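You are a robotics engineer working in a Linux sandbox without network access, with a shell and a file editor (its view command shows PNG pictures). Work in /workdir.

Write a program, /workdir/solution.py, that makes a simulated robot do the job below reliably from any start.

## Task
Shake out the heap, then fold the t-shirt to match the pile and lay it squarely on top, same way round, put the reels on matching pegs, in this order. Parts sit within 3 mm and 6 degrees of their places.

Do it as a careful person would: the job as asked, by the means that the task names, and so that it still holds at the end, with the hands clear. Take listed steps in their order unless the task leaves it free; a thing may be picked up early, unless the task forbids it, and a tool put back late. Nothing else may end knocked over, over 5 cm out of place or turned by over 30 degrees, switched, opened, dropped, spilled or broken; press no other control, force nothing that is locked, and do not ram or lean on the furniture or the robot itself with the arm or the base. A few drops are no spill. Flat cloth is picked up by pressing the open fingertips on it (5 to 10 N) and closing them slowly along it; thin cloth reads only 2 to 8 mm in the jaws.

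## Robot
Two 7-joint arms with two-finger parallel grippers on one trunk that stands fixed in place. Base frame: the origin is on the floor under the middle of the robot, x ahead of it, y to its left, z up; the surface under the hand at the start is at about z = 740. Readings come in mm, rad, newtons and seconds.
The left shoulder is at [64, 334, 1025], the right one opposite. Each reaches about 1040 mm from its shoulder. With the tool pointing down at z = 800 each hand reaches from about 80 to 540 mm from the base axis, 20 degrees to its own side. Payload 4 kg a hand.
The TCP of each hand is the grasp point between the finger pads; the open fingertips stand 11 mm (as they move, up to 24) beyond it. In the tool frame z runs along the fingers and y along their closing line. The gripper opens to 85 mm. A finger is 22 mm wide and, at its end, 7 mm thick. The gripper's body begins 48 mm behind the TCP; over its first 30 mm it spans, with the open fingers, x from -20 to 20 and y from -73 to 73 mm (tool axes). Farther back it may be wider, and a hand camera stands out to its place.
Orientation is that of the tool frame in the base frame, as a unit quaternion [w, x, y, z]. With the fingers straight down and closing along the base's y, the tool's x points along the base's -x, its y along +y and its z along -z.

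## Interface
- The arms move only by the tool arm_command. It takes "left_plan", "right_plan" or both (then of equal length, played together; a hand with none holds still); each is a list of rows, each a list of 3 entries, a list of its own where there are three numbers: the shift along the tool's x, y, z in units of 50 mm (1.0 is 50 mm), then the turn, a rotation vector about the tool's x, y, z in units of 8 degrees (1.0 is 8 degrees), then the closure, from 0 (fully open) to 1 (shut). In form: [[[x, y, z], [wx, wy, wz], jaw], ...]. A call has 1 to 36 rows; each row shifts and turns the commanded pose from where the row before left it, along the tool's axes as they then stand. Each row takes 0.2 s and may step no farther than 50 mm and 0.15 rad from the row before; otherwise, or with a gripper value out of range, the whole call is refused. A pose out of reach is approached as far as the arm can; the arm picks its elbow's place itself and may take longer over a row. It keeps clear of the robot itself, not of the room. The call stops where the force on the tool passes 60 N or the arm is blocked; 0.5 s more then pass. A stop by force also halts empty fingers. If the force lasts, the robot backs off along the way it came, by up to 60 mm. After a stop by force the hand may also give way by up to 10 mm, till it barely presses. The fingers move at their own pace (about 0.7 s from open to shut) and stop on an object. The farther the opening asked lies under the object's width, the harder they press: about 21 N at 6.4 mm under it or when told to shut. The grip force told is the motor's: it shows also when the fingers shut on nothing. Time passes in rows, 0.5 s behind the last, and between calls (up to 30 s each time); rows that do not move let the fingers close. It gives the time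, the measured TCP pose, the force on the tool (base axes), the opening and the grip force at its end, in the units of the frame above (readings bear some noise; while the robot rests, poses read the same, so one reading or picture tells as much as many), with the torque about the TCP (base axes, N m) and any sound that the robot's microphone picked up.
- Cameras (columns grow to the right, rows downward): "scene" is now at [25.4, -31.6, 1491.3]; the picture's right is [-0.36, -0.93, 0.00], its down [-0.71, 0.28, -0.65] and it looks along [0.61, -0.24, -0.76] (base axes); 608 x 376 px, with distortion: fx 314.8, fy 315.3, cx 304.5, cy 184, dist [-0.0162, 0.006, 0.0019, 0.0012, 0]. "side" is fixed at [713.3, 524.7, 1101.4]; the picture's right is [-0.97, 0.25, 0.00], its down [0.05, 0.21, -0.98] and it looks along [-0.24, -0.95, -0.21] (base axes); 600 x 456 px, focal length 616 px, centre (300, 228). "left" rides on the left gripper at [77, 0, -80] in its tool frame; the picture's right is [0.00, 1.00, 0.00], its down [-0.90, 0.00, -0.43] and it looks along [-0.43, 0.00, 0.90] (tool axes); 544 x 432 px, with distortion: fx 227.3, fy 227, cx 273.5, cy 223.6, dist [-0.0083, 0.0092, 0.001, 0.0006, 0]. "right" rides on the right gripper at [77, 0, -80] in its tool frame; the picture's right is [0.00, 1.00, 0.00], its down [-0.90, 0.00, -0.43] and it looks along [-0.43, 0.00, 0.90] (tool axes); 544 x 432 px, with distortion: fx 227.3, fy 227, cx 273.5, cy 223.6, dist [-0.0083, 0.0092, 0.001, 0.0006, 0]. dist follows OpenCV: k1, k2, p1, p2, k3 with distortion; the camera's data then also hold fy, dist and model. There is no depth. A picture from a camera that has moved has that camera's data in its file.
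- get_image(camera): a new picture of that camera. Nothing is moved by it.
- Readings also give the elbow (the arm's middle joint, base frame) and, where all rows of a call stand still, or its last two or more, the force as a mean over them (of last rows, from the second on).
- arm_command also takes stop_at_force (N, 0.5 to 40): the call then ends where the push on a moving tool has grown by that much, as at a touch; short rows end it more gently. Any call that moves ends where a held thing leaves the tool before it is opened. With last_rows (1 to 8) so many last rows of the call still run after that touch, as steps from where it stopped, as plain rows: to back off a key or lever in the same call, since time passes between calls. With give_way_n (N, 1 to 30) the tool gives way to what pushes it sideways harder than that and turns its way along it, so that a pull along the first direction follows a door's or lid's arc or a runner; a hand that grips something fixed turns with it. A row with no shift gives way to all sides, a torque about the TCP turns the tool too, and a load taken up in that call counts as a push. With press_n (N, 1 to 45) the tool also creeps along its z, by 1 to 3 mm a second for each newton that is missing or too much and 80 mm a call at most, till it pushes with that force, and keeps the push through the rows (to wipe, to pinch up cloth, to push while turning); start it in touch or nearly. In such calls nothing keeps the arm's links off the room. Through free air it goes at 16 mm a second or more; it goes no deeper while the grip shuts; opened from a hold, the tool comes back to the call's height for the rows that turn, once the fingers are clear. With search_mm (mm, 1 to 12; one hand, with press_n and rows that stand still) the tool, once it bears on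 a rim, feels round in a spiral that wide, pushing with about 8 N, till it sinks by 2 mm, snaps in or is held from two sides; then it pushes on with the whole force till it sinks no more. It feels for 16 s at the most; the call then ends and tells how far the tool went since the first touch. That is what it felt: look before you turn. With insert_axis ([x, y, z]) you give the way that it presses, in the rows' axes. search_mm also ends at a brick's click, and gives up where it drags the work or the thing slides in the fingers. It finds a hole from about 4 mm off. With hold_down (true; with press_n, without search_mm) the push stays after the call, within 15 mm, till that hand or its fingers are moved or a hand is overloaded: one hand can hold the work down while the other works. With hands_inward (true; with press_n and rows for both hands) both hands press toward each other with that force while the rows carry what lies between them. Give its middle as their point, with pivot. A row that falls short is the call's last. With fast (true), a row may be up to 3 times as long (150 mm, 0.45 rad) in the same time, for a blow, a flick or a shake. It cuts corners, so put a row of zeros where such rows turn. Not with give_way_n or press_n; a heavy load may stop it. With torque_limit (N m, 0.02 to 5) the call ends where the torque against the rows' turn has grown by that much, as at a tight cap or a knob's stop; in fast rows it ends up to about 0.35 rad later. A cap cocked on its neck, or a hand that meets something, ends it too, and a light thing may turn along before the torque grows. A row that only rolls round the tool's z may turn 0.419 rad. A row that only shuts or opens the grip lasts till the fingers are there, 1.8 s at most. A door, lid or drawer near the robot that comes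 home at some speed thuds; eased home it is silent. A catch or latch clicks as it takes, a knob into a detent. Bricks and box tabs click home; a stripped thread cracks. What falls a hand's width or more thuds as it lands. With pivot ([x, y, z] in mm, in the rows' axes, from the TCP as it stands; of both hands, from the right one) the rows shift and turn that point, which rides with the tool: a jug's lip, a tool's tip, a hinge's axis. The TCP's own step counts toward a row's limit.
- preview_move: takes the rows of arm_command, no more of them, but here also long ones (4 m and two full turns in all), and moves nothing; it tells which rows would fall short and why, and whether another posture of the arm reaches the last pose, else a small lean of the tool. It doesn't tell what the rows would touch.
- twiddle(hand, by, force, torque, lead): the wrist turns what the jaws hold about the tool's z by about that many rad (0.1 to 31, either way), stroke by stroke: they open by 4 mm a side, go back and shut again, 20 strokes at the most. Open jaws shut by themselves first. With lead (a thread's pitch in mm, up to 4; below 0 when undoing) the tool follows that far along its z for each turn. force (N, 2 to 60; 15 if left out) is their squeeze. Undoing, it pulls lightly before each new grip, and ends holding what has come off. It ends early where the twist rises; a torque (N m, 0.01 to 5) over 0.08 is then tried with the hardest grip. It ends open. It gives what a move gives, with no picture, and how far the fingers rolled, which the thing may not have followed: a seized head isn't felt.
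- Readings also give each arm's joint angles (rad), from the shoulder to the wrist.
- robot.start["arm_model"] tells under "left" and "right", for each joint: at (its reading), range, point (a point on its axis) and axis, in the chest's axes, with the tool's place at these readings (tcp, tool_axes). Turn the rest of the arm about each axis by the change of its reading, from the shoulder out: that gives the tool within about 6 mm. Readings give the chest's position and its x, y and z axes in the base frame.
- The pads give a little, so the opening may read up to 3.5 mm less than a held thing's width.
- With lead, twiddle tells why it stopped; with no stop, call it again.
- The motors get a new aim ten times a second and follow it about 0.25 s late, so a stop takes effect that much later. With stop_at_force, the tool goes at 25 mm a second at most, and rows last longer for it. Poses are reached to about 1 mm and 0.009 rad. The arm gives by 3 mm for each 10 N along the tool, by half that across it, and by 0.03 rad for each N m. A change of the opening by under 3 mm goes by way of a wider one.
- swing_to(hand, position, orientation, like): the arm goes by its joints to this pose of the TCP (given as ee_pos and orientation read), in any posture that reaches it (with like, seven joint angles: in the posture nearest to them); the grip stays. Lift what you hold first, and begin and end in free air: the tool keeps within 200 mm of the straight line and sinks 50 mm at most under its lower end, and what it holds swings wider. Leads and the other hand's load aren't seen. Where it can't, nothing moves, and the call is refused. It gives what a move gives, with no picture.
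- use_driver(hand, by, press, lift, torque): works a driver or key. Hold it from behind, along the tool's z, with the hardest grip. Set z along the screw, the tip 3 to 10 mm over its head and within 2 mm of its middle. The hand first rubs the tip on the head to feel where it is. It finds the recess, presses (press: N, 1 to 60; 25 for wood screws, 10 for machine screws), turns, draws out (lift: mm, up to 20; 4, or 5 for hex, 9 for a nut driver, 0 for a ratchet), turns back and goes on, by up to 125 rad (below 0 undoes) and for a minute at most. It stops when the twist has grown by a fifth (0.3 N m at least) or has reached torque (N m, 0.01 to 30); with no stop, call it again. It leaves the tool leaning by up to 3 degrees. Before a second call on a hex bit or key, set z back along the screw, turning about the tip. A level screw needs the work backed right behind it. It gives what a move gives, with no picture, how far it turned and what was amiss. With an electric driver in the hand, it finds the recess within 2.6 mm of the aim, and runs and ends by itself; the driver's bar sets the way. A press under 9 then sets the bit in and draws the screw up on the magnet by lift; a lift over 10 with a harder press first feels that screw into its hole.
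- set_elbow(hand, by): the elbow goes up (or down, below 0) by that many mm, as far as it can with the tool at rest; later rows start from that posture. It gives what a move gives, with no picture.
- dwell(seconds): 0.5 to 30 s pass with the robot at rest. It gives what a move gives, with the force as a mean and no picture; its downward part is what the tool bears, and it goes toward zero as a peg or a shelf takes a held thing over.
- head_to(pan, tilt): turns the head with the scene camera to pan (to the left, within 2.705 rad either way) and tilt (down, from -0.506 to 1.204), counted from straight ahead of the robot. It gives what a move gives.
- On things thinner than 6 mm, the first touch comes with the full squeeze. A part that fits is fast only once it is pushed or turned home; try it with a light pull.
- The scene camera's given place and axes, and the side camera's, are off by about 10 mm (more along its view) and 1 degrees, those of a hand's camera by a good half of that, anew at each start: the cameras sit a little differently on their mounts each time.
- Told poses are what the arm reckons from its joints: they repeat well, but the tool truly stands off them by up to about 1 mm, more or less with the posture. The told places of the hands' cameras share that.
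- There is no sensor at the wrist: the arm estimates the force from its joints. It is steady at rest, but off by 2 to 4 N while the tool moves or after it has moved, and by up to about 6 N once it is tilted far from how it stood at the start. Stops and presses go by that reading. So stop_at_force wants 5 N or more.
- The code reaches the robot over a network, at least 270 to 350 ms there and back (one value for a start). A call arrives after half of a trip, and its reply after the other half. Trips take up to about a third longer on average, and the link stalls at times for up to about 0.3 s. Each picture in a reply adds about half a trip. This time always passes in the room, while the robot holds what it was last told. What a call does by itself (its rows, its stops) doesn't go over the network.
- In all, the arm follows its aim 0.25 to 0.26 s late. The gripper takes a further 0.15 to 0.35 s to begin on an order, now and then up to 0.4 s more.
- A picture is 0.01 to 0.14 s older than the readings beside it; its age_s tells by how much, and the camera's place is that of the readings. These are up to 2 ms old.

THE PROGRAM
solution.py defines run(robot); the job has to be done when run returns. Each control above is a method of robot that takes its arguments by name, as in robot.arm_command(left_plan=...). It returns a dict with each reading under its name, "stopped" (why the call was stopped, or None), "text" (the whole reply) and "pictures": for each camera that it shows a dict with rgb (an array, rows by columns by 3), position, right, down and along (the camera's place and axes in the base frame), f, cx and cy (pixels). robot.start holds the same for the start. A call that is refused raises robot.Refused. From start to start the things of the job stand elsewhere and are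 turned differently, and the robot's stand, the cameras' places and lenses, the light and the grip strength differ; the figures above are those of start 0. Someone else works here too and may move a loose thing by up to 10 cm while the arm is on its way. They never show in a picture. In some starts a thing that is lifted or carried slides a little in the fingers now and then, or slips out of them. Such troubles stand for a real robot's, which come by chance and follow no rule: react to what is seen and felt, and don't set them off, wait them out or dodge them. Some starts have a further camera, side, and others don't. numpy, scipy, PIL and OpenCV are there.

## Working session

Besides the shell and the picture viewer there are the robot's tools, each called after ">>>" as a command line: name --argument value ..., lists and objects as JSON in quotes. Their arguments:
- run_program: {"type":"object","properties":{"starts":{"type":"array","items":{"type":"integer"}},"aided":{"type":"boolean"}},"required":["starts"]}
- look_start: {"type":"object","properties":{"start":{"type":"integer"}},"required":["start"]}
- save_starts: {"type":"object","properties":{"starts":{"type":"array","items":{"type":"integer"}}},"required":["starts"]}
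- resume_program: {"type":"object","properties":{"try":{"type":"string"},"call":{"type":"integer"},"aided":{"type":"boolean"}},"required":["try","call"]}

Start 0 reads:
clock: 0.0
left_ee_pos: [454.7, -68.8, 1110.4]
left_orientation: [0.0, 0.0, 1.0, 0.0]
left_contact_force: [0.0, 0.0, 0.0]
left_ft_torque: [0.0, 0.0, 0.0]
left_grip_width: 85.2
left_gripper_force: 0.0
left_joint angles: [0.808, 0.641, 0.052, 0.744, -0.031, 1.758, 2.37]
left_elbow: [238.0, 152.1, 1362.1]
right_ee_pos: [404.6, -593.5, 1099.3]
right_orientation: [0.0, 0.0, 1.0, 0.0]
right_contact_force: [0.0, 0.0, 0.0]
right_ft_torque: [0.0, 0.0, 0.0]
right_grip_width: 85.2
right_gripper_force: 0.1
right_joint angles: [-0.311, 0.3, 0.492, 1.356, -0.141, 1.52, -2.349]
right_elbow: [178.7, -375.1, 1426.1]
chest position: [0.0, 0.1, 1024.9]
chest axes: [[1.0, 0.0, 0.0], [0.0, 1.0, 0.0], [0.0, 0.0, 1.0]]
head pan, tilt: [-0.372, 0.862]
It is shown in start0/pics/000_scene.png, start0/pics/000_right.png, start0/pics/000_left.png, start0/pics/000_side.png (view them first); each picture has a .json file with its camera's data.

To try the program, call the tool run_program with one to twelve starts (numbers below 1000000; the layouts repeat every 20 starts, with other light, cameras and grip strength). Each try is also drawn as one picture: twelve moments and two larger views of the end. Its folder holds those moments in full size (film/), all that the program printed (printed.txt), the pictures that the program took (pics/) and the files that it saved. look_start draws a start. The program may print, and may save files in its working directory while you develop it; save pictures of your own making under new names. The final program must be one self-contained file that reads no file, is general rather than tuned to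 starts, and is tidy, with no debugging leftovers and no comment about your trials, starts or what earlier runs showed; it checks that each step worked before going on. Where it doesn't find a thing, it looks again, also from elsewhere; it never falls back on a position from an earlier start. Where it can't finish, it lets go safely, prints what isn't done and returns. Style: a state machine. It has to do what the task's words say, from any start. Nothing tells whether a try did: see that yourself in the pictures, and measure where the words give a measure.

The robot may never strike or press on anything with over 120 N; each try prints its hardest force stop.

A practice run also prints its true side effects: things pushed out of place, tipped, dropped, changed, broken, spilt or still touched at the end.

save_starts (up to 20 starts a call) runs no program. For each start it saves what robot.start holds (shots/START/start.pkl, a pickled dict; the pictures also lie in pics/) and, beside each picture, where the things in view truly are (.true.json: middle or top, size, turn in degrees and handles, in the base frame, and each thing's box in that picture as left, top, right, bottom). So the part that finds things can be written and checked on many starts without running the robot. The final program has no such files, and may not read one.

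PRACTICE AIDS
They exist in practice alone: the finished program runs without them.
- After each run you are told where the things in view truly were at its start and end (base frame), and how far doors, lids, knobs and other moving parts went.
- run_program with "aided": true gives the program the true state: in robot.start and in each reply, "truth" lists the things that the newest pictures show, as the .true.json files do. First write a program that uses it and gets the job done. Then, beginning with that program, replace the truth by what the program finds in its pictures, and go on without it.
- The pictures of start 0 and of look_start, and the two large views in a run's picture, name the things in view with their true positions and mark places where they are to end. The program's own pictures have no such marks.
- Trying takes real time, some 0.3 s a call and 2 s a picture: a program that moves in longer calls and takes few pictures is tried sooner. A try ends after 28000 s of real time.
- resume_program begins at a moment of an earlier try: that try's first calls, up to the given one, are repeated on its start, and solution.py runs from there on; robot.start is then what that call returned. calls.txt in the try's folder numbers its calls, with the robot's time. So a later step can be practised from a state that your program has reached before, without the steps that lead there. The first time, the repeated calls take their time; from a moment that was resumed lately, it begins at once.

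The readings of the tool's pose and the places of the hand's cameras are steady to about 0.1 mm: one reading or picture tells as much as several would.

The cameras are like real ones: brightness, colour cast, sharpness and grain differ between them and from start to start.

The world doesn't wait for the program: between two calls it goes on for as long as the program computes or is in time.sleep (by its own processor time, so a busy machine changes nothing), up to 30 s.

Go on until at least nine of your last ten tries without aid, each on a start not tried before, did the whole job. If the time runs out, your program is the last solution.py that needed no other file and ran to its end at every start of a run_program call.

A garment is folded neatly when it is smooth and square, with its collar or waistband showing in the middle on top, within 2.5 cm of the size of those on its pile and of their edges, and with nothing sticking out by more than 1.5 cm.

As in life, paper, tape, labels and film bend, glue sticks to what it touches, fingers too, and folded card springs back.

```bash
cd /workdir; ls -laR . | head -60; for f in start0/pics/*.json; do echo $f; cat $f; echo; done; nproc; free -g; python3 -V; pip list 2>/dev/null
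```

```text
.:
total 16
drwxr-xr-x  4 agent agent 4096 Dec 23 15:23 .
drwxr-xr-x 22 root  root  4096 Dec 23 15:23 ..
drwxr-xr-x  2 agent agent 4096 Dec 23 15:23 pics
drwxr-xr-x  3 agent agent 4096 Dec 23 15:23 start0

./pics:
total 8
drwxr-xr-x 2 agent agent 4096 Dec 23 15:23 .
drwxr-xr-x 4 agent agent 4096 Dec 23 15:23 ..

./start0:
total 12
drwxr-xr-x 3 agent agent 4096 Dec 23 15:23 .
drwxr-xr-x 4 agent agent 4096 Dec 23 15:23 ..
drwxr-xr-x 2 agent agent 4096 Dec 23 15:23 pics

./start0/pics:
total 1264
drwxr-xr-x 2 agent agent   4096 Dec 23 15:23 .
drwxr-xr-x 3 agent agent   4096 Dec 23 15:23 ..
-rw-r--r-- 1 agent agent    272 Jan  1  1970 000_left.json
-rw-r--r-- 1 agent agent 325891 Jan  1  1970 000_left.png
-rw-r--r-- 1 agent agent    271 Jan  1  1970 000_right.json
-rw-r--r-- 1 agent agent 245200 Jan  1  1970 000_right.png
-rw-r--r-- 1 agent agent    271 Jan  1  1970 000_scene.json
-rw-r--r-- 1 agent agent 275971 Jan  1  1970 000_scene.png
-rw-r--r-- 1 agent agent    196 Jan  1  1970 000_side.json
-rw-r--r-- 1 agent agent 414175 Jan  1  1970 000_side.png
start0/pics/000_left.json
{"position": [377.2, -67.7, 1190.1], "right": [0.0003, 1.0, -0.0001], "down": [0.9021, -0.0002, 0.4315], "along": [0.4315, -0.0002, -0.9021], "f": 227.3, "cx": 273.5, "cy": 223.6, "fy": 227.0, "dist": [-0.0083, 0.0092, 0.001, 0.0006, 0], "model": "radial", "age_s": 0.092}
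start0/pics/000_right.json
{"position": [327.6, -592.5, 1179.6], "right": [-0.0003, 1.0, 0.0005], "down": [0.9019, 0.0001, 0.4319], "along": [0.4319, 0.0006, -0.9019], "f": 227.3, "cx": 273.5, "cy": 223.6, "fy": 227.0, "dist": [-0.0083, 0.0092, 0.001, 0.0006, 0], "model": "radial", "age_s": 0.082}
start0/pics/000_scene.json
{"position": [25.4, -31.6, 1491.3], "right": [-0.3625, -0.932, 0.0], "down": [-0.708, 0.2754, -0.6503], "along": [0.6061, -0.2358, -0.7597], "f": 314.8, "cx": 304.5, "cy": 184.0, "fy": 315.3, "dist": [-0.0162, 0.006, 0.0019, 0.0012, 0], "model": "radial", "age_s": 0.094}
start0/pics/000_side.json
{"position": [713.3, 524.7, 1101.4], "right": [-0.9682, 0.2501, 0.0], "down": [0.0534, 0.2068, -0.9769], "along": [-0.2444, -0.9459, -0.2136], "f": 615.9, "cx": 300.0, "cy": 228.0, "age_s": 0.068}
2
               total        used        free      shared  buff/cache   available
Mem:               3           0           3           0           0           3
Swap:              0           0           0
Python 3.13.15
```

View /workdir/start0/pics/000_scene.png

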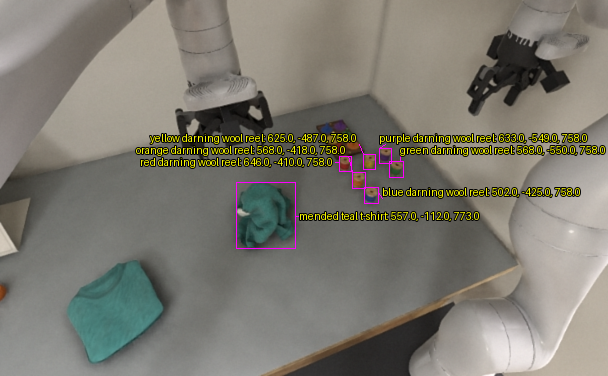

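View /workdir/start0/pics/000_right.png

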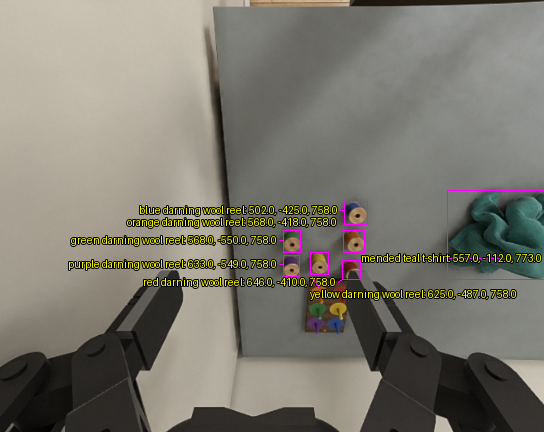

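View /workdir/start0/pics/000_left.png

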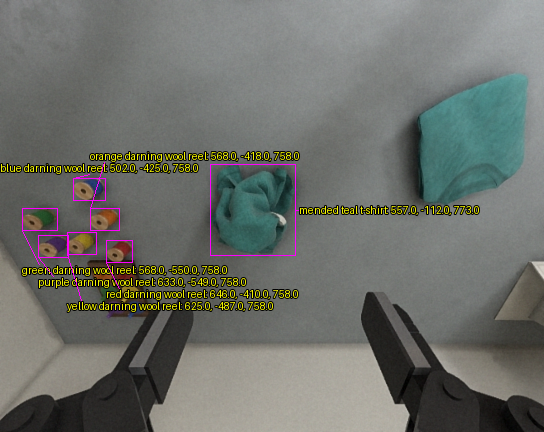

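View /workdir/start0/pics/000_side.png

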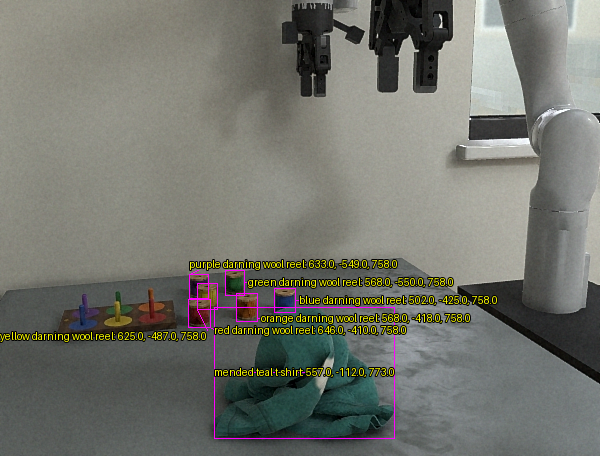

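>>> save_starts --starts '[0,1,2,3,4,5,6,7,8,9,10,11,12,13,14,15,16,17,18,19]'

```text
shots/0: start.pkl, pics/000_scene.true.json, pics/000_right.true.json, pics/000_left.true.json, pics/000_side.true.json
shots/1: start.pkl, pics/000_scene.true.json, pics/000_right.true.json, pics/000_left.true.json, pics/000_side.true.json
shots/2: start.pkl, pics/000_scene.true.json, pics/000_right.true.json, pics/000_left.true.json, pics/000_side.true.json
shots/3: start.pkl, pics/000_scene.true.json, pics/000_right.true.json, pics/000_left.true.json, pics/000_side.true.json
shots/4: start.pkl, pics/000_scene.true.json, pics/000_right.true.json, pics/000_left.true.json, pics/000_side.true.json
shots/5: start.pkl, pics/000_scene.true.json, pics/000_right.true.json, pics/000_left.true.json, pics/000_side.true.json
shots/6: start.pkl, pics/000_scene.true.json, pics/000_right.true.json, pics/000_left.true.json, pics/000_side.true.json
shots/7: start.pkl, pics/000_scene.true.json, pics/000_right.true.json, pics/000_left.true.json, pics/000_side.true.json
shots/8: start.pkl, pics/000_scene.true.json, pics/000_right.true.json, pics/000_left.true.json, pics/000_side.true.json
shots/9: start.pkl, pics/000_scene.true.json, pics/000_right.true.json, pics/000_left.true.json, pics/000_side.true.json
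shots/10: start.pkl, pics/000_scene.true.json, pics/000_right.true.json, pics/000_left.true.json, pics/000_side.true.json
shots/11: start.pkl, pics/000_scene.true.json, pics/000_right.true.json, pics/000_left.true.json, pics/000_side.true.json
shots/12: start.pkl, pics/000_scene.true.json, pics/000_right.true.json, pics/000_left.true.json, pics/000_side.true.json
shots/13: start.pkl, pics/000_scene.true.json, pics/000_right.true.json, pics/000_left.true.json, pics/000_side.true.json
shots/14: start.pkl, pics/000_scene.true.json, pics/000_right.true.json, pics/000_left.true.json, pics/000_side.true.json
shots/15: start.pkl, pics/000_scene.true.json, pics/000_right.true.json, pics/000_left.true.json, pics/000_side.true.json
shots/16: start.pkl, pics/000_scene.true.json, pics/000_right.true.json, pics/000_left.true.json, pics/000_side.true.json
shots/17: start.pkl, pics/000_scene.true.json, pics/000_right.true.json, pics/000_left.true.json, pics/000_side.true.json
shots/18: start.pkl, pics/000_scene.true.json, pics/000_right.true.json, pics/000_left.true.json, pics/000_side.true.json
shots/19: start.pkl, pics/000_scene.true.json, pics/000_right.true.json, pics/000_left.true.json, pics/000_side.true.json
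```

```bash
cd /workdir; ls -R shots/0; for f in shots/0/pics/*.true.json; do echo $f; cat $f; echo; done; python3 -c "
import pickle
d=pickle.load(open('shots/0/start.pkl','rb'))
for k,v in d.items():
    if k=='pictures':
        for c,p in v.items(): print(c,{a:(b if a!='rgb' else b.shape) for a,b in p.items()})
    else: print(k,repr(v))
import numpy, scipy, cv2, PIL; print(numpy.__version__, scipy.__version__, cv2.__version__, PIL.__version__)
"; python3 -c "help('modules')" 2>/dev/null | head -100; which gcc g++ cc
```

```text
shots/0:
pics
start.pkl

shots/0/pics:
000_left.json
000_left.png
000_left.true.json
000_right.json
000_right.png
000_right.true.json
000_scene.json
000_scene.png
000_scene.true.json
000_side.json
000_side.png
000_side.true.json
shots/0/pics/000_left.true.json
{"time_s": 0.0, "things": [{"name": "mended teal t-shirt", "centre": [557.0, -112.0, 773.0], "corners": [[469.0, -169.0, 748.0], [625.0, -191.0, 751.0], [661.0, -71.0, 743.0], [484.0, -36.0, 745.0]], "top_z": 852.0, "own_corners": [[459.0, -138.0, 742.0], [550.0, -150.0, 742.0], [630.0, -179.0, 743.0], [516.0, -44.0, 744.0]], "lies_open": 0.22, "neck": [659.0, -78.0, 749.0], "box": [210, 164, 295, 255]}, {"name": "blue darning wool reel", "centre": [502.0, -425.0, 758.0], "size": [34.0, 34.0, 36.0], "yaw": -102.0, "tilt": 0, "foot_top_z": [740.0, 776.0], "box": [73, 178, 105, 200]}, {"name": "green darning wool reel", "centre": [568.0, -550.0, 758.0], "size": [34.0, 34.0, 36.0], "yaw": -92.0, "tilt": 0, "foot_top_z": [740.0, 776.0], "box": [22, 208, 57, 230]}, {"name": "orange darning wool reel", "centre": [568.0, -418.0, 758.0], "size": [34.0, 34.0, 36.0], "yaw": -93.0, "tilt": 0, "foot_top_z": [740.0, 776.0], "box": [90, 208, 119, 230]}, {"name": "purple darning wool reel", "centre":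 [633.0, -549.0, 758.0], "size": [34.0, 34.0, 36.0], "yaw": -72.0, "tilt": 0, "foot_top_z": [740.0, 776.0], "box": [38, 235, 68, 257]}, {"name": "red darning wool reel", "centre": [646.0, -410.0, 758.0], "size": [34.0, 34.0, 36.0], "yaw": -92.0, "tilt": 0, "foot_top_z": [740.0, 776.0], "box": [106, 240, 132, 262]}, {"name": "yellow darning wool reel", "centre": [625.0, -487.0, 758.0], "size": [34.0, 34.0, 36.0], "yaw": -106.0, "tilt": 0, "foot_top_z": [740.0, 776.0], "box": [67, 232, 96, 254]}]}
shots/0/pics/000_right.true.json
{"time_s": 0.0, "things": [{"name": "mended teal t-shirt", "centre": [557.0, -112.0, 773.0], "corners": [[469.0, -169.0, 748.0], [625.0, -191.0, 751.0], [661.0, -71.0, 743.0], [484.0, -36.0, 745.0]], "top_z": 852.0, "own_corners": [[459.0, -138.0, 742.0], [550.0, -150.0, 742.0], [630.0, -179.0, 743.0], [516.0, -44.0, 744.0]], "lies_open": 0.22, "neck": [659.0, -78.0, 749.0], "box": [447, 190, 558, 279]}, {"name": "blue darning wool reel", "centre": [502.0, -425.0, 758.0], "size": [34.0, 34.0, 36.0], "yaw": -102.0, "tilt": 0, "foot_top_z": [740.0, 776.0], "box": [344, 201, 367, 224]}, {"name": "green darning wool reel", "centre": [568.0, -550.0, 758.0], "size": [34.0, 34.0, 36.0], "yaw": -92.0, "tilt": 0, "foot_top_z": [740.0, 776.0], "box": [283, 230, 300, 252]}, {"name": "orange darning wool reel", "centre": [568.0, -418.0, 758.0], "size": [34.0, 34.0, 36.0], "yaw": -93.0, "tilt": 0, "foot_top_z": [740.0, 776.0], "box": [343, 230, 364, 252]}, {"name": "purple darning wool reel", "centre": [633.0, -549.0, 758.0], "size": [34.0, 34.0, 36.0], "yaw": -72.0, "tilt": 0, "foot_top_z": [740.0, 776.0], "box": [283, 255, 299, 276]}, {"name": "red darning wool reel", "centre": [646.0, -410.0, 758.0], "size": [34.0, 34.0, 36.0], "yaw": -92.0, "tilt": 0, "foot_top_z":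 [740.0, 776.0], "box": [342, 260, 360, 279]}, {"name": "yellow darning wool reel", "centre": [625.0, -487.0, 758.0], "size": [34.0, 34.0, 36.0], "yaw": -106.0, "tilt": 0, "foot_top_z": [740.0, 776.0], "box": [310, 252, 328, 274]}]}
shots/0/pics/000_scene.true.json
{"time_s": 0.0, "things": [{"name": "mended teal t-shirt", "centre": [557.0, -112.0, 773.0], "corners": [[469.0, -169.0, 748.0], [625.0, -191.0, 751.0], [661.0, -71.0, 743.0], [484.0, -36.0, 745.0]], "top_z": 852.0, "own_corners": [[459.0, -138.0, 742.0], [550.0, -150.0, 742.0], [630.0, -179.0, 743.0], [516.0, -44.0, 744.0]], "lies_open": 0.22, "neck": [659.0, -78.0, 749.0], "box": [236, 182, 295, 248]}, {"name": "blue darning wool reel", "centre": [502.0, -425.0, 758.0], "size": [34.0, 34.0, 36.0], "yaw": -102.0, "tilt": 0, "foot_top_z": [740.0, 776.0], "box": [364, 187, 378, 203]}, {"name": "green darning wool reel", "centre": [568.0, -550.0, 758.0], "size": [34.0, 34.0, 36.0], "yaw": -92.0, "tilt": 0, "foot_top_z": [740.0, 776.0], "box": [389, 161, 403, 177]}, {"name": "orange darning wool reel", "centre": [568.0, -418.0, 758.0], "size": [34.0, 34.0, 36.0], "yaw": -93.0, "tilt": 0, "foot_top_z": [740.0, 776.0], "box": [352, 172, 365, 188]}, {"name": "purple darning wool reel", "centre": [633.0, -549.0, 758.0], "size": [34.0, 34.0, 36.0], "yaw": -72.0, "tilt": 0, "foot_top_z": [740.0, 776.0], "box": [379, 148, 391, 163]}, {"name": "red darning wool reel", "centre": [646.0, -410.0, 758.0], "size": [34.0, 34.0, 36.0], "yaw": -92.0, "tilt": 0, "foot_top_z": [740.0, 776.0], "box": [339, 156, 351, 171]}, {"name": "yellow darning wool reel", "centre": [625.0, -487.0, 758.0], "size": [34.0, 34.0, 36.0], "yaw": -106.0, "tilt": 0, "foot_top_z": [740.0, 776.0], "box": [363, 154, 375, 169]}]}
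shots/0/pics/000_side.true.json
{"time_s": 0.0, "things": [{"name": "mended teal t-shirt", "centre": [557.0, -112.0, 773.0], "corners": [[469.0, -169.0, 748.0], [625.0, -191.0, 751.0], [661.0, -71.0, 743.0], [484.0, -36.0, 745.0]], "top_z": 852.0, "own_corners": [[459.0, -138.0, 742.0], [550.0, -150.0, 742.0], [630.0, -179.0, 743.0], [516.0, -44.0, 744.0]], "lies_open": 0.22, "neck": [659.0, -78.0, 749.0], "box": [214, 307, 394, 438]}, {"name": "blue darning wool reel", "centre": [502.0, -425.0, 758.0], "size": [34.0, 34.0, 36.0], "yaw": -102.0, "tilt": 0, "foot_top_z": [740.0, 776.0], "box": [274, 288, 295, 312]}, {"name": "green darning wool reel", "centre": [568.0, -550.0, 758.0], "size": [34.0, 34.0, 36.0], "yaw": -92.0, "tilt": 0, "foot_top_z": [740.0, 776.0], "box": [225, 270, 244, 295]}, {"name": "orange darning wool reel", "centre": [568.0, -418.0, 758.0], "size": [34.0, 34.0, 36.0], "yaw": -93.0, "tilt": 0, "foot_top_z": [740.0, 776.0], "box": [236, 293, 257, 321]}, {"name": "purple darning wool reel", "centre": [633.0, -549.0, 758.0], "size": [34.0, 34.0, 36.0], "yaw": -72.0, "tilt": 0, "foot_top_z": [740.0, 776.0], "box": [189, 274, 208, 298]}, {"name": "red darning wool reel", "centre": [646.0, -410.0, 758.0], "size": [34.0, 34.0, 36.0], "yaw": -92.0, "tilt": 0, "foot_top_z": [740.0, 776.0], "box": [188, 299, 210, 327]}, {"name": "yellow darning wool reel", "centre": [625.0, -487.0, 758.0], "size": [34.0, 34.0, 36.0], "yaw": -106.0, "tilt": 0, "foot_top_z": [740.0, 776.0], "box": [197, 283, 217, 309]}]}
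stopped None
text 'clock: 0.0\nleft_ee_pos: [454.7, -68.8, 1110.4]\nleft_orientation: [0.0, 0.0, 1.0, 0.0]\nleft_contact_force: [0.0, 0.0, 0.0]\nleft_ft_torque: [0.0, 0.0, 0.0]\nleft_grip_width: 85.2\nleft_gripper_force: 0.0\nleft_joint angles: [0.808, 0.641, 0.052, 0.744, -0.031, 1.758, 2.37]\nleft_elbow: [238.0, 152.1, 1362.1]\nright_ee_pos: [404.6, -593.5, 1099.3]\nright_orientation: [0.0, 0.0, 1.0, 0.0]\nright_contact_force: [0.0, 0.0, 0.0]\nright_ft_torque: [0.0, 0.0, 0.0]\nright_grip_width: 85.2\nright_gripper_force: 0.1\nright_joint angles: [-0.311, 0.3, 0.492, 1.356, -0.141, 1.52, -2.349]\nright_elbow: [178.7, -375.1, 1426.1]\nchest position: [0.0, 0.1, 1024.9]\nchest axes: [[1.0, 0.0, 0.0], [0.0, 1.0, 0.0], [0.0, 0.0, 1.0]]\nhead pan, tilt: [-0.372, 0.862]'
clock 0.0
left_ee_pos [454.7, -68.8, 1110.4]
left_orientation [0.0, 0.0, 1.0, 0.0]
left_contact_force [0.0, 0.0, 0.0]
left_ft_torque [0.0, 0.0, 0.0]
left_grip_width 85.2
left_gripper_force 0.0
left_joint angles [0.808, 0.641, 0.052, 0.744, -0.031, 1.758, 2.37]
left_elbow [238.0, 152.1, 1362.1]
right_ee_pos [404.6, -593.5, 1099.3]
right_orientation [0.0, 0.0, 1.0, 0.0]
right_contact_force [0.0, 0.0, 0.0]
right_ft_torque [0.0, 0.0, 0.0]
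right_grip_width 85.2
right_gripper_force 0.1
right_joint angles [-0.311, 0.3, 0.492, 1.356, -0.141, 1.52, -2.349]
right_elbow [178.7, -375.1, 1426.1]
chest position [0.0, 0.1, 1024.9]
chest axes [[1.0, 0.0, 0.0], [0.0, 1.0, 0.0], [0.0, 0.0, 1.0]]
head pan, tilt [-0.372, 0.862]
scene {'position': array([  25.4,  -31.6, 1491.3]), 'right': array([-0.3625, -0.932 ,  0.    ]), 'down': array([-0.708 ,  0.2754, -0.6503]), 'along': array([ 0.6061, -0.2358, -0.7597]), 'f': 314.8, 'cx': 304.5, 'cy': 184.0, 'fy': 315.3, 'dist': array([-0.0162,  0.006 ,  0.0019,  0.0012,  0.    ]), 'model': 'radial', 'age_s': 0.094, 'rgb': (376, 608, 3)}
right {'position': array([ 327.6, -592.5, 1179.6]), 'right': array([-3.e-04,  1.e+00,  5.e-04]), 'down': array([9.019e-01, 1.000e-04, 4.319e-01]), 'along': array([ 4.319e-01,  6.000e-04, -9.019e-01]), 'f': 227.3, 'cx': 273.5, 'cy': 223.6, 'fy': 227.0, 'dist': array([-0.0083,  0.0092,  0.001 ,  0.0006,  0.    ]), 'model': 'radial', 'age_s': 0.082, 'rgb': (432, 544, 3)}
left {'position': array([ 377.2,  -67.7, 1190.1]), 'right': array([ 3.e-04,  1.e+00, -1.e-04]), 'down': array([ 9.021e-01, -2.000e-04,  4.315e-01]), 'along': array([ 4.315e-01, -2.000e-04, -9.021e-01]), 'f': 227.3, 'cx': 273.5, 'cy': 223.6, 'fy': 227.0, 'dist': array([-0.0083,  0.0092,  0.001 ,  0.0006,  0.    ]), 'model': 'radial', 'age_s': 0.092, 'rgb': (432, 544, 3)}
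side {'position': array([ 713.3,  524.7, 1101.4]), 'right': array([-0.9682,  0.2501,  0.    ]), 'down': array([ 0.0534,  0.2068, -0.9769]), 'along': array([-0.2444, -0.9459, -0.2136]), 'f': 615.9, 'cx': 300.0, 'cy': 228.0, 'age_s': 0.068, 'rgb': (456, 600, 3)}
arm_model {'left': {'at': [0.80756, 0.64088, 0.05219, 0.74421, -0.03211, 1.75667, 2.37068], 'range': [[-3.05433, 3.05433], [-2.19911, 2.19911], [-3.05433, 3.05433], [0.03491, 2.53073], [-3.05433, 3.05433], [-2.04204, 2.04204], [-3.05433, 3.05433]], 'point': [[60.0, 330.0, -128.4], [63.9, 333.7, 0.0], [155.5, 247.2, 168.6], [238.0, 151.7, 337.1], [380.4, 4.3, 375.5], [454.9, -68.4, 395.1], [454.8, -68.6, 227.6]], 'axis': [[0.0, 0.0, -1.0], [0.7226, 0.6913, 0.0], [0.4133, -0.4321, 0.8015], [0.6927, 0.7205, 0.0312], [0.7044, -0.6852, 0.1851], [0.6973, 0.7167, -0.0004], [-0.0001, -0.0005, -1.0]], 'slides': [False, False, False, False, False, False, False], 'tcp': [454.8, -68.7, 85.6], 'tool_axes': [[-1.0, 0.0008, 0.0001], [0.0008, 1.0, -0.0005], [-0.0001, -0.0005, -1.0]]}, 'right': {'at': [-0.31032, 0.29985, 0.49306, 1.35647, -0.14067, 1.51948, -2.34974], 'range': [[-3.05433, 3.05433], [-2.19911, 2.19911], [-3.05433, 3.05433], [0.03491, 2.53073], [-3.05433, 3.05433], [-2.04204, 2.04204], [-3.05433, 3.05433]], 'point': [[60.0, -330.0, -128.4], [58.4, -335.1, 0.0], [115.6, -360.2, 201.0], [179.3, -374.7, 401.1], [330.0, -518.3, 389.5], [404.4, -593.5, 384.1], [404.6, -593.4, 216.7]], 'axis': [[0.0, 0.0, 1.0], [0.3053, 0.9523, 0.0], [-0.2814, 0.0902, -0.9554], [0.6995, 0.7008, -0.1398], [-0.7017, 0.7106, 0.0511], [0.7116, 0.7026, 0.0002], [-0.0003, 0.0, 1.0]], 'slides': [False, False, False, False, False, False, False], 'tcp': [404.7, -593.4, 74.6], 'tool_axes': [[-1.0, -0.0002, -0.0003], [-0.0002, 1.0, 0.0], [0.0003, 0.0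, -1.0]]}}
2.3.5 1.16.1 4.12.0 12.3.0

Please wait a moment while I gather a list of all available modules...

OpenGL              _stat               fcntl               readline
PIL                 _statistics         filecmp             reprlib
__future__          _string             fileinput           resource
__hello__           _strptime           fnmatch             rlcompleter
__phello__          _struct             fractions           robot_link
_abc                _suggestions        fsspec              runpy
_aix_support        _symtable           ftplib              sched
_android_support    _sysconfig          functools           scipy
_apple_support      _sysconfigdata__linux_x86_64-linux-gnu gc                  secrets
_ast                _testbuffer         genericpath         select
_asyncio            _testcapi           getopt              selectors
_bisect             _testclinic         getpass             shelve
_blake2             _testclinic_limited gettext             shlex
_bz2                _testexternalinspection glfw                shutil
_codecs             _testimportmultiple glob                signal
_codecs_cn          _testinternalcapi   graphlib            site
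_codecs_hk          _testlimitedcapi    grp                 smtplib
_codecs_iso2022     _testmultiphase     gzip                socket
_codecs_jp          _testsinglephase    hashlib             socketserver
_codecs_kr          _thread             heapq               sqlite3
_codecs_tw          _threading_local    hmac                sre_compile
_collections        _tokenize           html                sre_constants
_collections_abc    _tracemalloc        http                sre_parse
_colorize           _typing             idlelib             ssl
_compat_pickle      _uuid               imaplib             stat
_compression        _warnings           importlib           statistics
_contextvars        _weakref            importlib_resources string
_csv                _weakrefset         inspect             stringprep
_ctypes             _xxtestfuzz         io                  struct
_ctypes_test        _zoneinfo           ipaddress           subprocess
_curses             abc                 itertools           symtable
_curses_panel       absl                json                sys
_datetime           antigravity         keyword             sysconfig
_dbm                argparse            linecache           syslog
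_decimal            array               locale              tabnanny
_elementtree        ast                 logging             tarfile
_functools          asyncio             lzma                tempfile
_gdbm               atexit              mailbox             termios
_hashlib            base64              marshal             test
_heapq              bdb                 math                textwrap
_imp                binascii            mimetypes           this
_interpchannels     bisect              mmap                threading
_interpqueues       builtins            modulefinder        time
_interpreters       bz2                 mujoco              timeit
_io                 cProfile            multiprocessing     tkinter
_ios_support        calendar            netrc               token
_json               cmath               ntpath              tokenize
_locale             cmd                 nturl2path          tomllib
_lsprof             code                numbers             trace
_lzma               codecs              numpy               traceback
_markupbase         codeop              opcode              tracemalloc
_md5                collections         operator            tty
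_multibytecodec     colorsys            optparse            turtle
_multiprocessing    compileall          os                  turtledemo
_opcode             concurrent          pathlib             types
_opcode_metadata    configparser        pdb                 typing
_operator           contextlib          pickle              typing_extensions
_osx_support        contextvars         pickletools         unicodedata
_pickle             copy                pkgutil             unittest
_posixshmem         copyreg             platform            urllib
_posixsubprocess    csv                 plistlib            uuid
_py_abc             ctypes              poplib              venv
_pydatetime         curses              posix               warnings
_pydecimal          cv2                 posixpath           wave
_pyio               dataclasses         pprint              weakref
_pylong             datetime            profile             webbrowser
_pyrepl             dbm                 pstats              wsgiref
_queue              decimal             pty                 xml
_random             difflib             pwd                 xmlrpc
_sha1               dis                 py_compile          xxlimited
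_sha2               doctest             pyclbr              xxlimited_35
_sha3               email               pydoc               xxsubtype
_signal             encodings           pydoc_data          zipapp
_sitebuiltins       ensurepip           pyexpat             zipfile
_socket             enum                queue               zipimport
_sqlite3            errno               quopri              zipp
_sre                etils               random              zlib
_ssl                faulthandler        re                  zoneinfo

Enter any module name to get more help.  Or, type "modules spam" to search
for modules whose name or summary contain the string "spam".
which: no gcc in (/usr/local/sbin:/usr/local/bin:/usr/sbin:/usr/bin:/sbin:/bin)
which: no g++ in (/usr/local/sbin:/usr/local/bin:/usr/sbin:/usr/bin:/sbin:/bin)
which: no cc in (/usr/local/sbin:/usr/local/bin:/usr/sbin:/usr/bin:/sbin:/bin)
```

```bash
cd /workdir; mkdir -p dev v; cat > dev/mont.py <<'E'
import pickle, numpy as np, cv2, json
D=[pickle.load(open(f'shots/{i}/start.pkl','rb')) for i in range(20)]
for cam in ['scene','left','right']:
  for k in range(2):
    ims=[]
    for i in range(10*k,10*k+10):
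        im=D[i]['pictures'][cam]['rgb'][:,:,::-1].copy()
        cv2.putText(im,str(i),(5,25),0,0.9,(0,0,255),2); ims.append(im)
    while len(ims)<12: ims.append(np.zeros_like(ims[0]))
    cv2.imwrite(f'v/m_{cam}{k}.png',np.vstack([np.hstack(ims[r*3:r*3+3]) for r in range(4)]))
for i,d in enumerate(D):
    print(i,d['left_ee_pos'],d['right_ee_pos'],d['head pan, tilt'],d['pictures']['scene']['position'],d['chest position'],d['chest axes'][0],list(d['pictures']))
    T={}
    for c in d['pictures']:
        for t in json.load(open(f'shots/{i}/pics/000_{c}.true.json'))['things']: T[t['name']]=t
    for n,t in T.items():
        print('    ',n,t['centre'],t.get('size',''),t.get('lies_open',''),t.get('top_z',''),t.get('foot_top_z',''))
E
python3 dev/mont.py
```

```text
0 [454.7, -68.8, 1110.4] [404.6, -593.5, 1099.3] [-0.372, 0.862] [  25.4  -31.6 1491.3] [0.0, 0.1, 1024.9] [1.0, 0.0, 0.0] ['scene', 'right', 'left', 'side']
     mended teal t-shirt [557.0, -112.0, 773.0]  0.22 852.0 
     blue darning wool reel [502.0, -425.0, 758.0] [34.0, 34.0, 36.0]   [740.0, 776.0]
     green darning wool reel [568.0, -550.0, 758.0] [34.0, 34.0, 36.0]   [740.0, 776.0]
     orange darning wool reel [568.0, -418.0, 758.0] [34.0, 34.0, 36.0]   [740.0, 776.0]
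     purple darning wool reel [633.0, -549.0, 758.0] [34.0, 34.0, 36.0]   [740.0, 776.0]
     red darning wool reel [646.0, -410.0, 758.0] [34.0, 34.0, 36.0]   [740.0, 776.0]
     yellow darning wool reel [625.0, -487.0, 758.0] [34.0, 34.0, 36.0]   [740.0, 776.0]
1 [373.9, -42.1, 1023.0] [385.7, -517.5, 1070.9] [-0.656, 1.012] [   5.   -46.9 1478.9] [0.1, 0.1, 1024.7] [1.0, 0.0004, 0.0] ['scene', 'right', 'left', 'side']
     mended teal t-shirt [563.0, -127.0, 773.0]  0.22 852.0 
     blue darning wool reel [424.0, -401.0, 758.0] [34.0, 34.0, 36.0]   [740.0, 776.0]
     green darning wool reel [495.0, -527.0, 758.0] [34.0, 34.0, 36.0]   [740.0, 776.0]
     orange darning wool reel [495.0, -420.0, 758.0] [34.0, 34.0, 36.0]   [740.0, 776.0]
     purple darning wool reel [686.0, -569.0, 758.0] [34.0, 34.0, 36.0]   [740.0, 776.0]
     red darning wool reel [559.0, -434.0, 758.0] [34.0, 34.0, 36.0]   [740.0, 776.0]
     yellow darning wool reel [638.0, -421.0, 758.0] [34.0, 34.0, 36.0]   [740.0, 776.0]
     folded teal t-shirt [443.0, 280.0, 750.0] [180.0, 199.0, 20.0]   [737.0, 762.0]
2 [538.9, -68.2, 1068.8] [426.0, -463.5, 1113.6] [-0.447, 0.86] [  23.   -37.7 1491.5] [0.0, 0.0, 1024.6] [1.0, 0.0004, 0.0] ['scene', 'right', 'left', 'side']
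     mended teal t-shirt [563.0, -127.0, 773.0]  0.22 852.0 
     blue darning wool reel [505.0, -396.0, 758.0] [34.0, 34.0, 36.0]   [740.0, 776.0]
     green darning wool reel [512.0, -489.0, 758.0] [34.0, 34.0, 36.0]   [740.0, 776.0]
     orange darning wool reel [569.0, -403.0, 758.0] [34.0, 34.0, 36.0]   [740.0, 776.0]
     purple darning wool reel [656.0, -566.0, 758.0] [34.0, 34.0, 36.0]   [740.0, 776.0]
     red darning wool reel [633.0, -426.0, 758.0] [34.0, 34.0, 36.0]   [740.0, 776.0]
     yellow darning wool reel [724.0, -553.0, 758.0] [34.0, 34.0, 36.0]   [740.0, 776.0]
3 [543.1, -0.4, 1069.5] [483.0, -574.1, 1044.1] [-0.52, 0.747] [  25.7  -46.7 1501.7] [0.0, 0.1, 1024.8] [1.0, 0.0, 0.0] ['scene', 'right', 'left', 'side']
     mended teal t-shirt [557.0, -112.0, 773.0]  0.22 852.0 
     blue darning wool reel [469.0, -415.0, 758.0] [34.0, 34.0, 36.0]   [740.0, 776.0]
     green darning wool reel [522.0, -476.0, 758.0] [34.0, 34.0, 36.0]   [740.0, 776.0]
     orange darning wool reel [540.0, -415.0, 758.0] [34.0, 34.0, 36.0]   [740.0, 776.0]
     purple darning wool reel [663.0, -536.0, 758.0] [34.0, 34.0, 36.0]   [740.0, 776.0]
     red darning wool reel [620.0, -413.0, 758.0] [34.0, 34.0, 36.0]   [740.0, 776.0]
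     yellow darning wool reel [736.0, -554.0, 758.0] [34.0, 34.0, 36.0]   [740.0, 776.0]
     folded teal t-shirt [501.0, 265.0, 750.0] [180.0, 199.0, 20.0]   [737.0, 762.0]
4 [543.1, -18.7, 1091.0] [458.3, -596.9, 1022.2] [-0.347, 0.867] [  25.8  -29.6 1490.7] [0.1, -0.1, 1024.9] [1.0, 0.0004, 0.0] ['scene', 'right', 'left', 'side']
     mended teal t-shirt [557.0, -112.0, 773.0]  0.22 852.0 
     blue darning wool reel [435.0, -399.0, 758.0] [34.0, 34.0, 36.0]   [740.0, 776.0]
     green darning wool reel [541.0, -550.0, 758.0] [34.0, 34.0, 36.0]   [740.0, 776.0]
     orange darning wool reel [542.0, -403.0, 758.0] [34.0, 34.0, 36.0]   [740.0, 776.0]
     purple darning wool reel [635.0, -544.0, 758.0] [34.0, 34.0, 36.0]   [740.0, 776.0]
     red darning wool reel [630.0, -415.0, 758.0] [34.0, 34.0, 36.0]   [740.0, 776.0]
     yellow darning wool reel [588.0, -480.0, 758.0] [34.0, 34.0, 36.0]   [740.0, 776.0]
5 [376.2, -4.5, 1007.8] [465.8, -574.1, 1084.1] [-0.354, 0.766] [  34.8  -33.6 1496.3] [0.0, -0.1, 1024.9] [1.0, 0.0, 0.0] ['scene', 'right', 'left', 'side']
     mended teal t-shirt [563.0, -128.0, 773.0]  0.22 852.0 
     blue darning wool reel [465.0, -398.0, 758.0] [34.0, 34.0, 36.0]   [740.0, 776.0]
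     green darning wool reel [581.0, -541.0, 758.0] [34.0, 34.0, 36.0]   [740.0, 776.0]
     orange darning wool reel [586.0, -430.0, 758.0] [34.0, 34.0, 36.0]   [740.0, 776.0]
     purple darning wool reel [682.0, -566.0, 758.0] [34.0, 34.0, 36.0]   [740.0, 776.0]
     red darning wool reel [641.0, -408.0, 758.0] [34.0, 34.0, 36.0]   [740.0, 776.0]
     yellow darning wool reel [532.0, -436.0, 758.0] [34.0, 34.0, 36.0]   [740.0, 776.0]
6 [453.0, -76.9, 1111.6] [463.5, -518.7, 1089.6] [-0.316, 0.874] [  26.2  -26.9 1490.2] [-0.2, -0.1, 1024.8] [1.0, 0.0, 0.0] ['scene', 'right', 'left', 'side']
     mended teal t-shirt [563.0, -128.0, 773.0]  0.22 852.0 
     blue darning wool reel [440.0, -404.0, 758.0] [34.0, 34.0, 36.0]   [740.0, 776.0]
     green darning wool reel [575.0, -545.0, 758.0] [34.0, 34.0, 36.0]   [740.0, 776.0]
     orange darning wool reel [502.0, -404.0, 758.0] [34.0, 34.0, 36.0]   [740.0, 776.0]
     purple darning wool reel [482.0, -475.0, 758.0] [34.0, 34.0, 36.0]   [740.0, 776.0]
     red darning wool reel [587.0, -408.0, 758.0] [34.0, 34.0, 36.0]   [740.0, 776.0]
     yellow darning wool reel [643.0, -520.0, 758.0] [34.0, 34.0, 36.0]   [740.0, 776.0]
7 [375.3, -24.7, 1019.9] [474.0, -584.3, 1004.1] [-0.752, 0.862] [   7.9  -59.7 1491.2] [-0.1, -0.1, 1024.6] [1.0, 0.0004, 0.0] ['scene', 'right', 'left', 'side']
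     mended teal t-shirt [563.0, -127.0, 773.0]  0.22 852.0 
     blue darning wool reel [495.0, -404.0, 758.0] [34.0, 34.0, 36.0]   [740.0, 776.0]
     green darning wool reel [542.0, -533.0, 758.0] [34.0, 34.0, 36.0]   [740.0, 776.0]
     orange darning wool reel [570.0, -417.0, 758.0] [34.0, 34.0, 36.0]   [740.0, 776.0]
     purple darning wool reel [666.0, -541.0, 758.0] [34.0, 34.0, 36.0]   [740.0, 776.0]
     red darning wool reel [649.0, -427.0, 758.0] [34.0, 34.0, 36.0]   [740.0, 776.0]
     yellow darning wool reel [601.0, -512.0, 758.0] [34.0, 34.0, 36.0]   [740.0, 776.0]
     folded teal t-shirt [443.0, 272.0, 750.0] [180.0, 199.0, 20.0]   [737.0, 762.0]
8 [452.8, -80.3, 1047.2] [459.2, -494.1, 1113.5] [-0.419, 0.86] [  23.9  -35.5 1491.4] [-0.2, -0.1, 1024.9] [1.0, 0.0004, 0.0] ['scene', 'right', 'left', 'side']
     mended teal t-shirt [563.0, -127.0, 773.0]  0.22 852.0 
     blue darning wool reel [460.0, -423.0, 758.0] [34.0, 34.0, 36.0]   [740.0, 776.0]
     green darning wool reel [516.0, -399.0, 758.0] [34.0, 34.0, 36.0]   [740.0, 776.0]
     orange darning wool reel [578.0, -407.0, 758.0] [34.0, 34.0, 36.0]   [740.0, 776.0]
     purple darning wool reel [564.0, -532.0, 758.0] [34.0, 34.0, 36.0]   [740.0, 776.0]
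     red darning wool reel [639.0, -405.0, 758.0] [34.0, 34.0, 36.0]   [740.0, 776.0]
     yellow darning wool reel [760.0, -544.0, 758.0] [34.0, 34.0, 36.0]   [740.0, 776.0]
9 [376.1, -4.8, 1043.9] [480.9, -578.6, 1038.0] [-0.387, 0.86] [  25.1  -33.  1491.4] [0.1, 0.0, 1024.8] [1.0, 0.0, 0.0] ['scene', 'right', 'left', 'side']
     mended teal t-shirt [563.0, -128.0, 773.0]  0.22 852.0 
     blue darning wool reel [473.0, -409.0, 758.0] [34.0, 34.0, 36.0]   [740.0, 776.0]
     green darning wool reel [520.0, -510.0, 758.0] [34.0, 34.0, 36.0]   [740.0, 776.0]
     orange darning wool reel [572.0, -421.0, 758.0] [34.0, 34.0, 36.0]   [740.0, 776.0]
     purple darning wool reel [619.0, -545.0, 758.0] [34.0, 34.0, 36.0]   [740.0, 776.0]
     red darning wool reel [648.0, -401.0, 758.0] [34.0, 34.0, 36.0]   [740.0, 776.0]
     yellow darning wool reel [685.0, -537.0, 758.0] [34.0, 34.0, 36.0]   [740.0, 776.0]
10 [375.2, -29.2, 1027.8] [356.2, -452.0, 1097.9] [-0.417, 0.869] [  23.5  -35.2 1490.6] [0.0, -0.0, 1024.8] [1.0, 0.0004, 0.0] ['scene', 'right', 'left', 'side']
     mended teal t-shirt [557.0, -112.0, 773.0]  0.22 852.0 
     blue darning wool reel [502.0, -425.0, 758.0] [34.0, 34.0, 36.0]   [740.0, 776.0]
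     green darning wool reel [510.0, -515.0, 758.0] [34.0, 34.0, 36.0]   [740.0, 776.0]
     orange darning wool reel [583.0, -423.0, 758.0] [34.0, 34.0, 36.0]   [740.0, 776.0]
     purple darning wool reel [613.0, -542.0, 758.0] [34.0, 34.0, 36.0]   [740.0, 776.0]
     red darning wool reel [636.0, -418.0, 758.0] [34.0, 34.0, 36.0]   [740.0, 776.0]
     yellow darning wool reel [608.0, -488.0, 758.0] [34.0, 34.0, 36.0]   [740.0, 776.0]
     folded teal t-shirt [447.0, 290.0, 750.0] [180.0, 199.0, 20.0]   [737.0, 762.0]
11 [455.8, -61.2, 1113.3] [387.1, -493.5, 1113.3] [-0.478, 0.878] [  20.7  -39.8 1490. ] [-0.1, -0.1, 1024.7] [1.0, 0.0004, 0.0] ['scene', 'right', 'left', 'side']
     mended teal t-shirt [557.0, -112.0, 773.0]  0.22 852.0 
     blue darning wool reel [440.0, -406.0, 758.0] [34.0, 34.0, 36.0]   [740.0, 776.0]
     green darning wool reel [510.0, -530.0, 758.0] [34.0, 34.0, 36.0]   [740.0, 776.0]
     orange darning wool reel [536.0, -396.0, 758.0] [34.0, 34.0, 36.0]   [740.0, 776.0]
     purple darning wool reel [562.0, -472.0, 758.0] [34.0, 34.0, 36.0]   [740.0, 776.0]
     red darning wool reel [645.0, -401.0, 758.0] [34.0, 34.0, 36.0]   [740.0, 776.0]
     yellow darning wool reel [657.0, -530.0, 758.0] [34.0, 34.0, 36.0]   [740.0, 776.0]
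12 [375.9, -6.4, 1024.6] [420.3, -464.7, 1098.1] [-0.555, 0.979] [  11.5  -41.8 1481.5] [-0.1, 0.1, 1024.8] [1.0, 0.0, 0.0] ['scene', 'right', 'left', 'side']
     mended teal t-shirt [557.0, -112.0, 773.0]  0.22 852.0 
     blue darning wool reel [500.0, -414.0, 758.0] [34.0, 34.0, 36.0]   [740.0, 776.0]
     green darning wool reel [633.0, -567.0, 758.0] [34.0, 34.0, 36.0]   [740.0, 776.0]
     orange darning wool reel [562.0, -413.0, 758.0] [34.0, 34.0, 36.0]   [740.0, 776.0]
     purple darning wool reel [574.0, -509.0, 758.0] [34.0, 34.0, 36.0]   [740.0, 776.0]
     red darning wool reel [638.0, -427.0, 758.0] [34.0, 34.0, 36.0]   [740.0, 776.0]
     yellow darning wool reel [748.0, -552.0, 758.0] [34.0, 34.0, 36.0]   [740.0, 776.0]
13 [375.3, -26.3, 1023.3] [408.6, -434.9, 1113.1] [-0.41, 0.864] [  24.   -34.8 1491.2] [0.0, -0.2, 1024.7] [1.0, 0.0004, 0.0] ['scene', 'right', 'left', 'side']
     mended teal t-shirt [563.0, -127.0, 773.0]  0.22 852.0 
     blue darning wool reel [507.0, -399.0, 758.0] [34.0, 34.0, 36.0]   [740.0, 776.0]
     green darning wool reel [452.0, -429.0, 758.0] [34.0, 34.0, 36.0]   [740.0, 776.0]
     orange darning wool reel [574.0, -419.0, 758.0] [34.0, 34.0, 36.0]   [740.0, 776.0]
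     purple darning wool reel [553.0, -483.0, 758.0] [34.0, 34.0, 36.0]   [740.0, 776.0]
     red darning wool reel [648.0, -397.0, 758.0] [34.0, 34.0, 36.0]   [740.0, 776.0]
     yellow darning wool reel [685.0, -536.0, 758.0] [34.0, 34.0, 36.0]   [740.0, 776.0]
14 [455.0, -66.4, 1065.9] [403.3, -441.1, 1113.6] [-0.426, 0.862] [  23.5  -36.  1491.2] [-0.0, 0.0, 1024.8] [1.0, 0.0004, 0.0] ['scene', 'right', 'left', 'side']
     mended teal t-shirt [557.0, -112.0, 773.0]  0.22 852.0 
     blue darning wool reel [430.0, -405.0, 758.0] [34.0, 34.0, 36.0]   [740.0, 776.0]
     green darning wool reel [631.0, -565.0, 758.0] [34.0, 34.0, 36.0]   [740.0, 776.0]
     orange darning wool reel [563.0, -418.0, 758.0] [34.0, 34.0, 36.0]   [740.0, 776.0]
     purple darning wool reel [697.0, -553.0, 758.0] [34.0, 34.0, 36.0]   [740.0, 776.0]
     red darning wool reel [634.0, -428.0, 758.0] [34.0, 34.0, 36.0]   [740.0, 776.0]
     yellow darning wool reel [608.0, -481.0, 758.0] [34.0, 34.0, 36.0]   [740.0, 776.0]
15 [375.2, -32.2, 1023.1] [319.4, -484.8, 1044.4] [-0.459, 0.878] [  21.5  -38.3 1490. ] [-0.1, -0.0, 1024.9] [1.0, 0.0, 0.0] ['scene', 'right', 'left', 'side']
     mended teal t-shirt [557.0, -112.0, 773.0]  0.22 852.0 
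     blue darning wool reel [459.0, -426.0, 758.0] [34.0, 34.0, 36.0]   [740.0, 776.0]
     green darning wool reel [589.0, -576.0, 758.0] [34.0, 34.0, 36.0]   [740.0, 776.0]
     orange darning wool reel [534.0, -413.0, 758.0] [34.0, 34.0, 36.0]   [740.0, 776.0]
     purple darning wool reel [539.0, -500.0, 758.0] [34.0, 34.0, 36.0]   [740.0, 776.0]
     red darning wool reel [636.0, -419.0, 758.0] [34.0, 34.0, 36.0]   [740.0, 776.0]
     yellow darning wool reel [645.0, -509.0, 758.0] [34.0, 34.0, 36.0]   [740.0, 776.0]
16 [542.8, -5.9, 1080.7] [421.4, -464.6, 1069.3] [-0.478, 0.876] [  20.9  -39.8 1490.1] [-0.0, -0.0, 1024.6] [1.0, 0.0004, 0.0] ['scene', 'right', 'left', 'side']
     mended teal t-shirt [557.0, -112.0, 773.0]  0.22 852.0 
     blue darning wool reel [485.0, -427.0, 758.0] [34.0, 34.0, 36.0]   [740.0, 776.0]
     green darning wool reel [615.0, -539.0, 758.0] [34.0, 34.0, 36.0]   [740.0, 776.0]
     orange darning wool reel [550.0, -430.0, 758.0] [34.0, 34.0, 36.0]   [740.0, 776.0]
     purple darning wool reel [524.0, -512.0, 758.0] [34.0, 34.0, 36.0]   [740.0, 776.0]
     red darning wool reel [606.0, -418.0, 758.0] [34.0, 34.0, 36.0]   [740.0, 776.0]
     yellow darning wool reel [644.0, -489.0, 758.0] [34.0, 34.0, 36.0]   [740.0, 776.0]
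17 [453.5, -74.3, 1054.7] [456.9, -597.5, 1034.5] [-0.445, 0.876] [  22.   -37.2 1490.1] [0.1, -0.2, 1024.7] [1.0, 0.0, 0.0] ['scene', 'right', 'left', 'side']
     mended teal t-shirt [557.0, -112.0, 773.0]  0.22 852.0 
     blue darning wool reel [492.0, -426.0, 758.0] [34.0, 34.0, 36.0]   [740.0, 776.0]
     green darning wool reel [571.0, -541.0, 758.0] [34.0, 34.0, 36.0]   [740.0, 776.0]
     orange darning wool reel [576.0, -399.0, 758.0] [34.0, 34.0, 36.0]   [740.0, 776.0]
     purple darning wool reel [576.0, -469.0, 758.0] [34.0, 34.0, 36.0]   [740.0, 776.0]
     red darning wool reel [637.0, -397.0, 758.0] [34.0, 34.0, 36.0]   [740.0, 776.0]
     yellow darning wool reel [638.0, -466.0, 758.0] [34.0, 34.0, 36.0]   [740.0, 776.0]
18 [537.2, -76.9, 1006.8] [364.9, -536.3, 1059.9] [-0.377, 0.855] [  25.6  -32.3 1491.9] [-0.1, 0.0, 1024.6] [1.0, 0.0004, 0.0] ['scene', 'right', 'left', 'side']
     mended teal t-shirt [563.0, -127.0, 773.0]  0.22 852.0 
     blue darning wool reel [450.0, -397.0, 758.0] [34.0, 34.0, 36.0]   [740.0, 776.0]
     green darning wool reel [502.0, -465.0, 758.0] [34.0, 34.0, 36.0]   [740.0, 776.0]
     orange darning wool reel [513.0, -409.0, 758.0] [34.0, 34.0, 36.0]   [740.0, 776.0]
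     purple darning wool reel [556.0, -521.0, 758.0] [34.0, 34.0, 36.0]   [740.0, 776.0]
     red darning wool reel [650.0, -402.0, 758.0] [34.0, 34.0, 36.0]   [740.0, 776.0]
     yellow darning wool reel [619.0, -486.0, 758.0] [34.0, 34.0, 36.0]   [740.0, 776.0]
     folded teal t-shirt [552.0, 294.0, 770.0] [180.0, 199.0, 20.0]   [760.0, 781.0]
19 [537.1, -83.2, 1009.2] [458.6, -499.0, 1022.9] [-0.33, 0.731] [  33.8  -30.8 1503.3] [0.1, 0.1, 1024.6] [1.0, 0.0, 0.0] ['scene', 'right', 'left', 'side']
     mended teal t-shirt [557.0, -112.0, 773.0]  0.22 852.0 
     blue darning wool reel [462.0, -403.0, 758.0] [34.0, 34.0, 36.0]   [740.0, 776.0]
     green darning wool reel [466.0, -488.0, 758.0] [34.0, 34.0, 36.0]   [740.0, 776.0]
     orange darning wool reel [541.0, -404.0, 758.0] [34.0, 34.0, 36.0]   [740.0, 776.0]
     purple darning wool reel [569.0, -502.0, 758.0] [34.0, 34.0, 36.0]   [740.0, 776.0]
     red darning wool reel [605.0, -403.0, 758.0] [34.0, 34.0, 36.0]   [740.0, 776.0]
     yellow darning wool reel [637.0, -484.0, 758.0] [34.0, 34.0, 36.0]   [740.0, 776.0]
```

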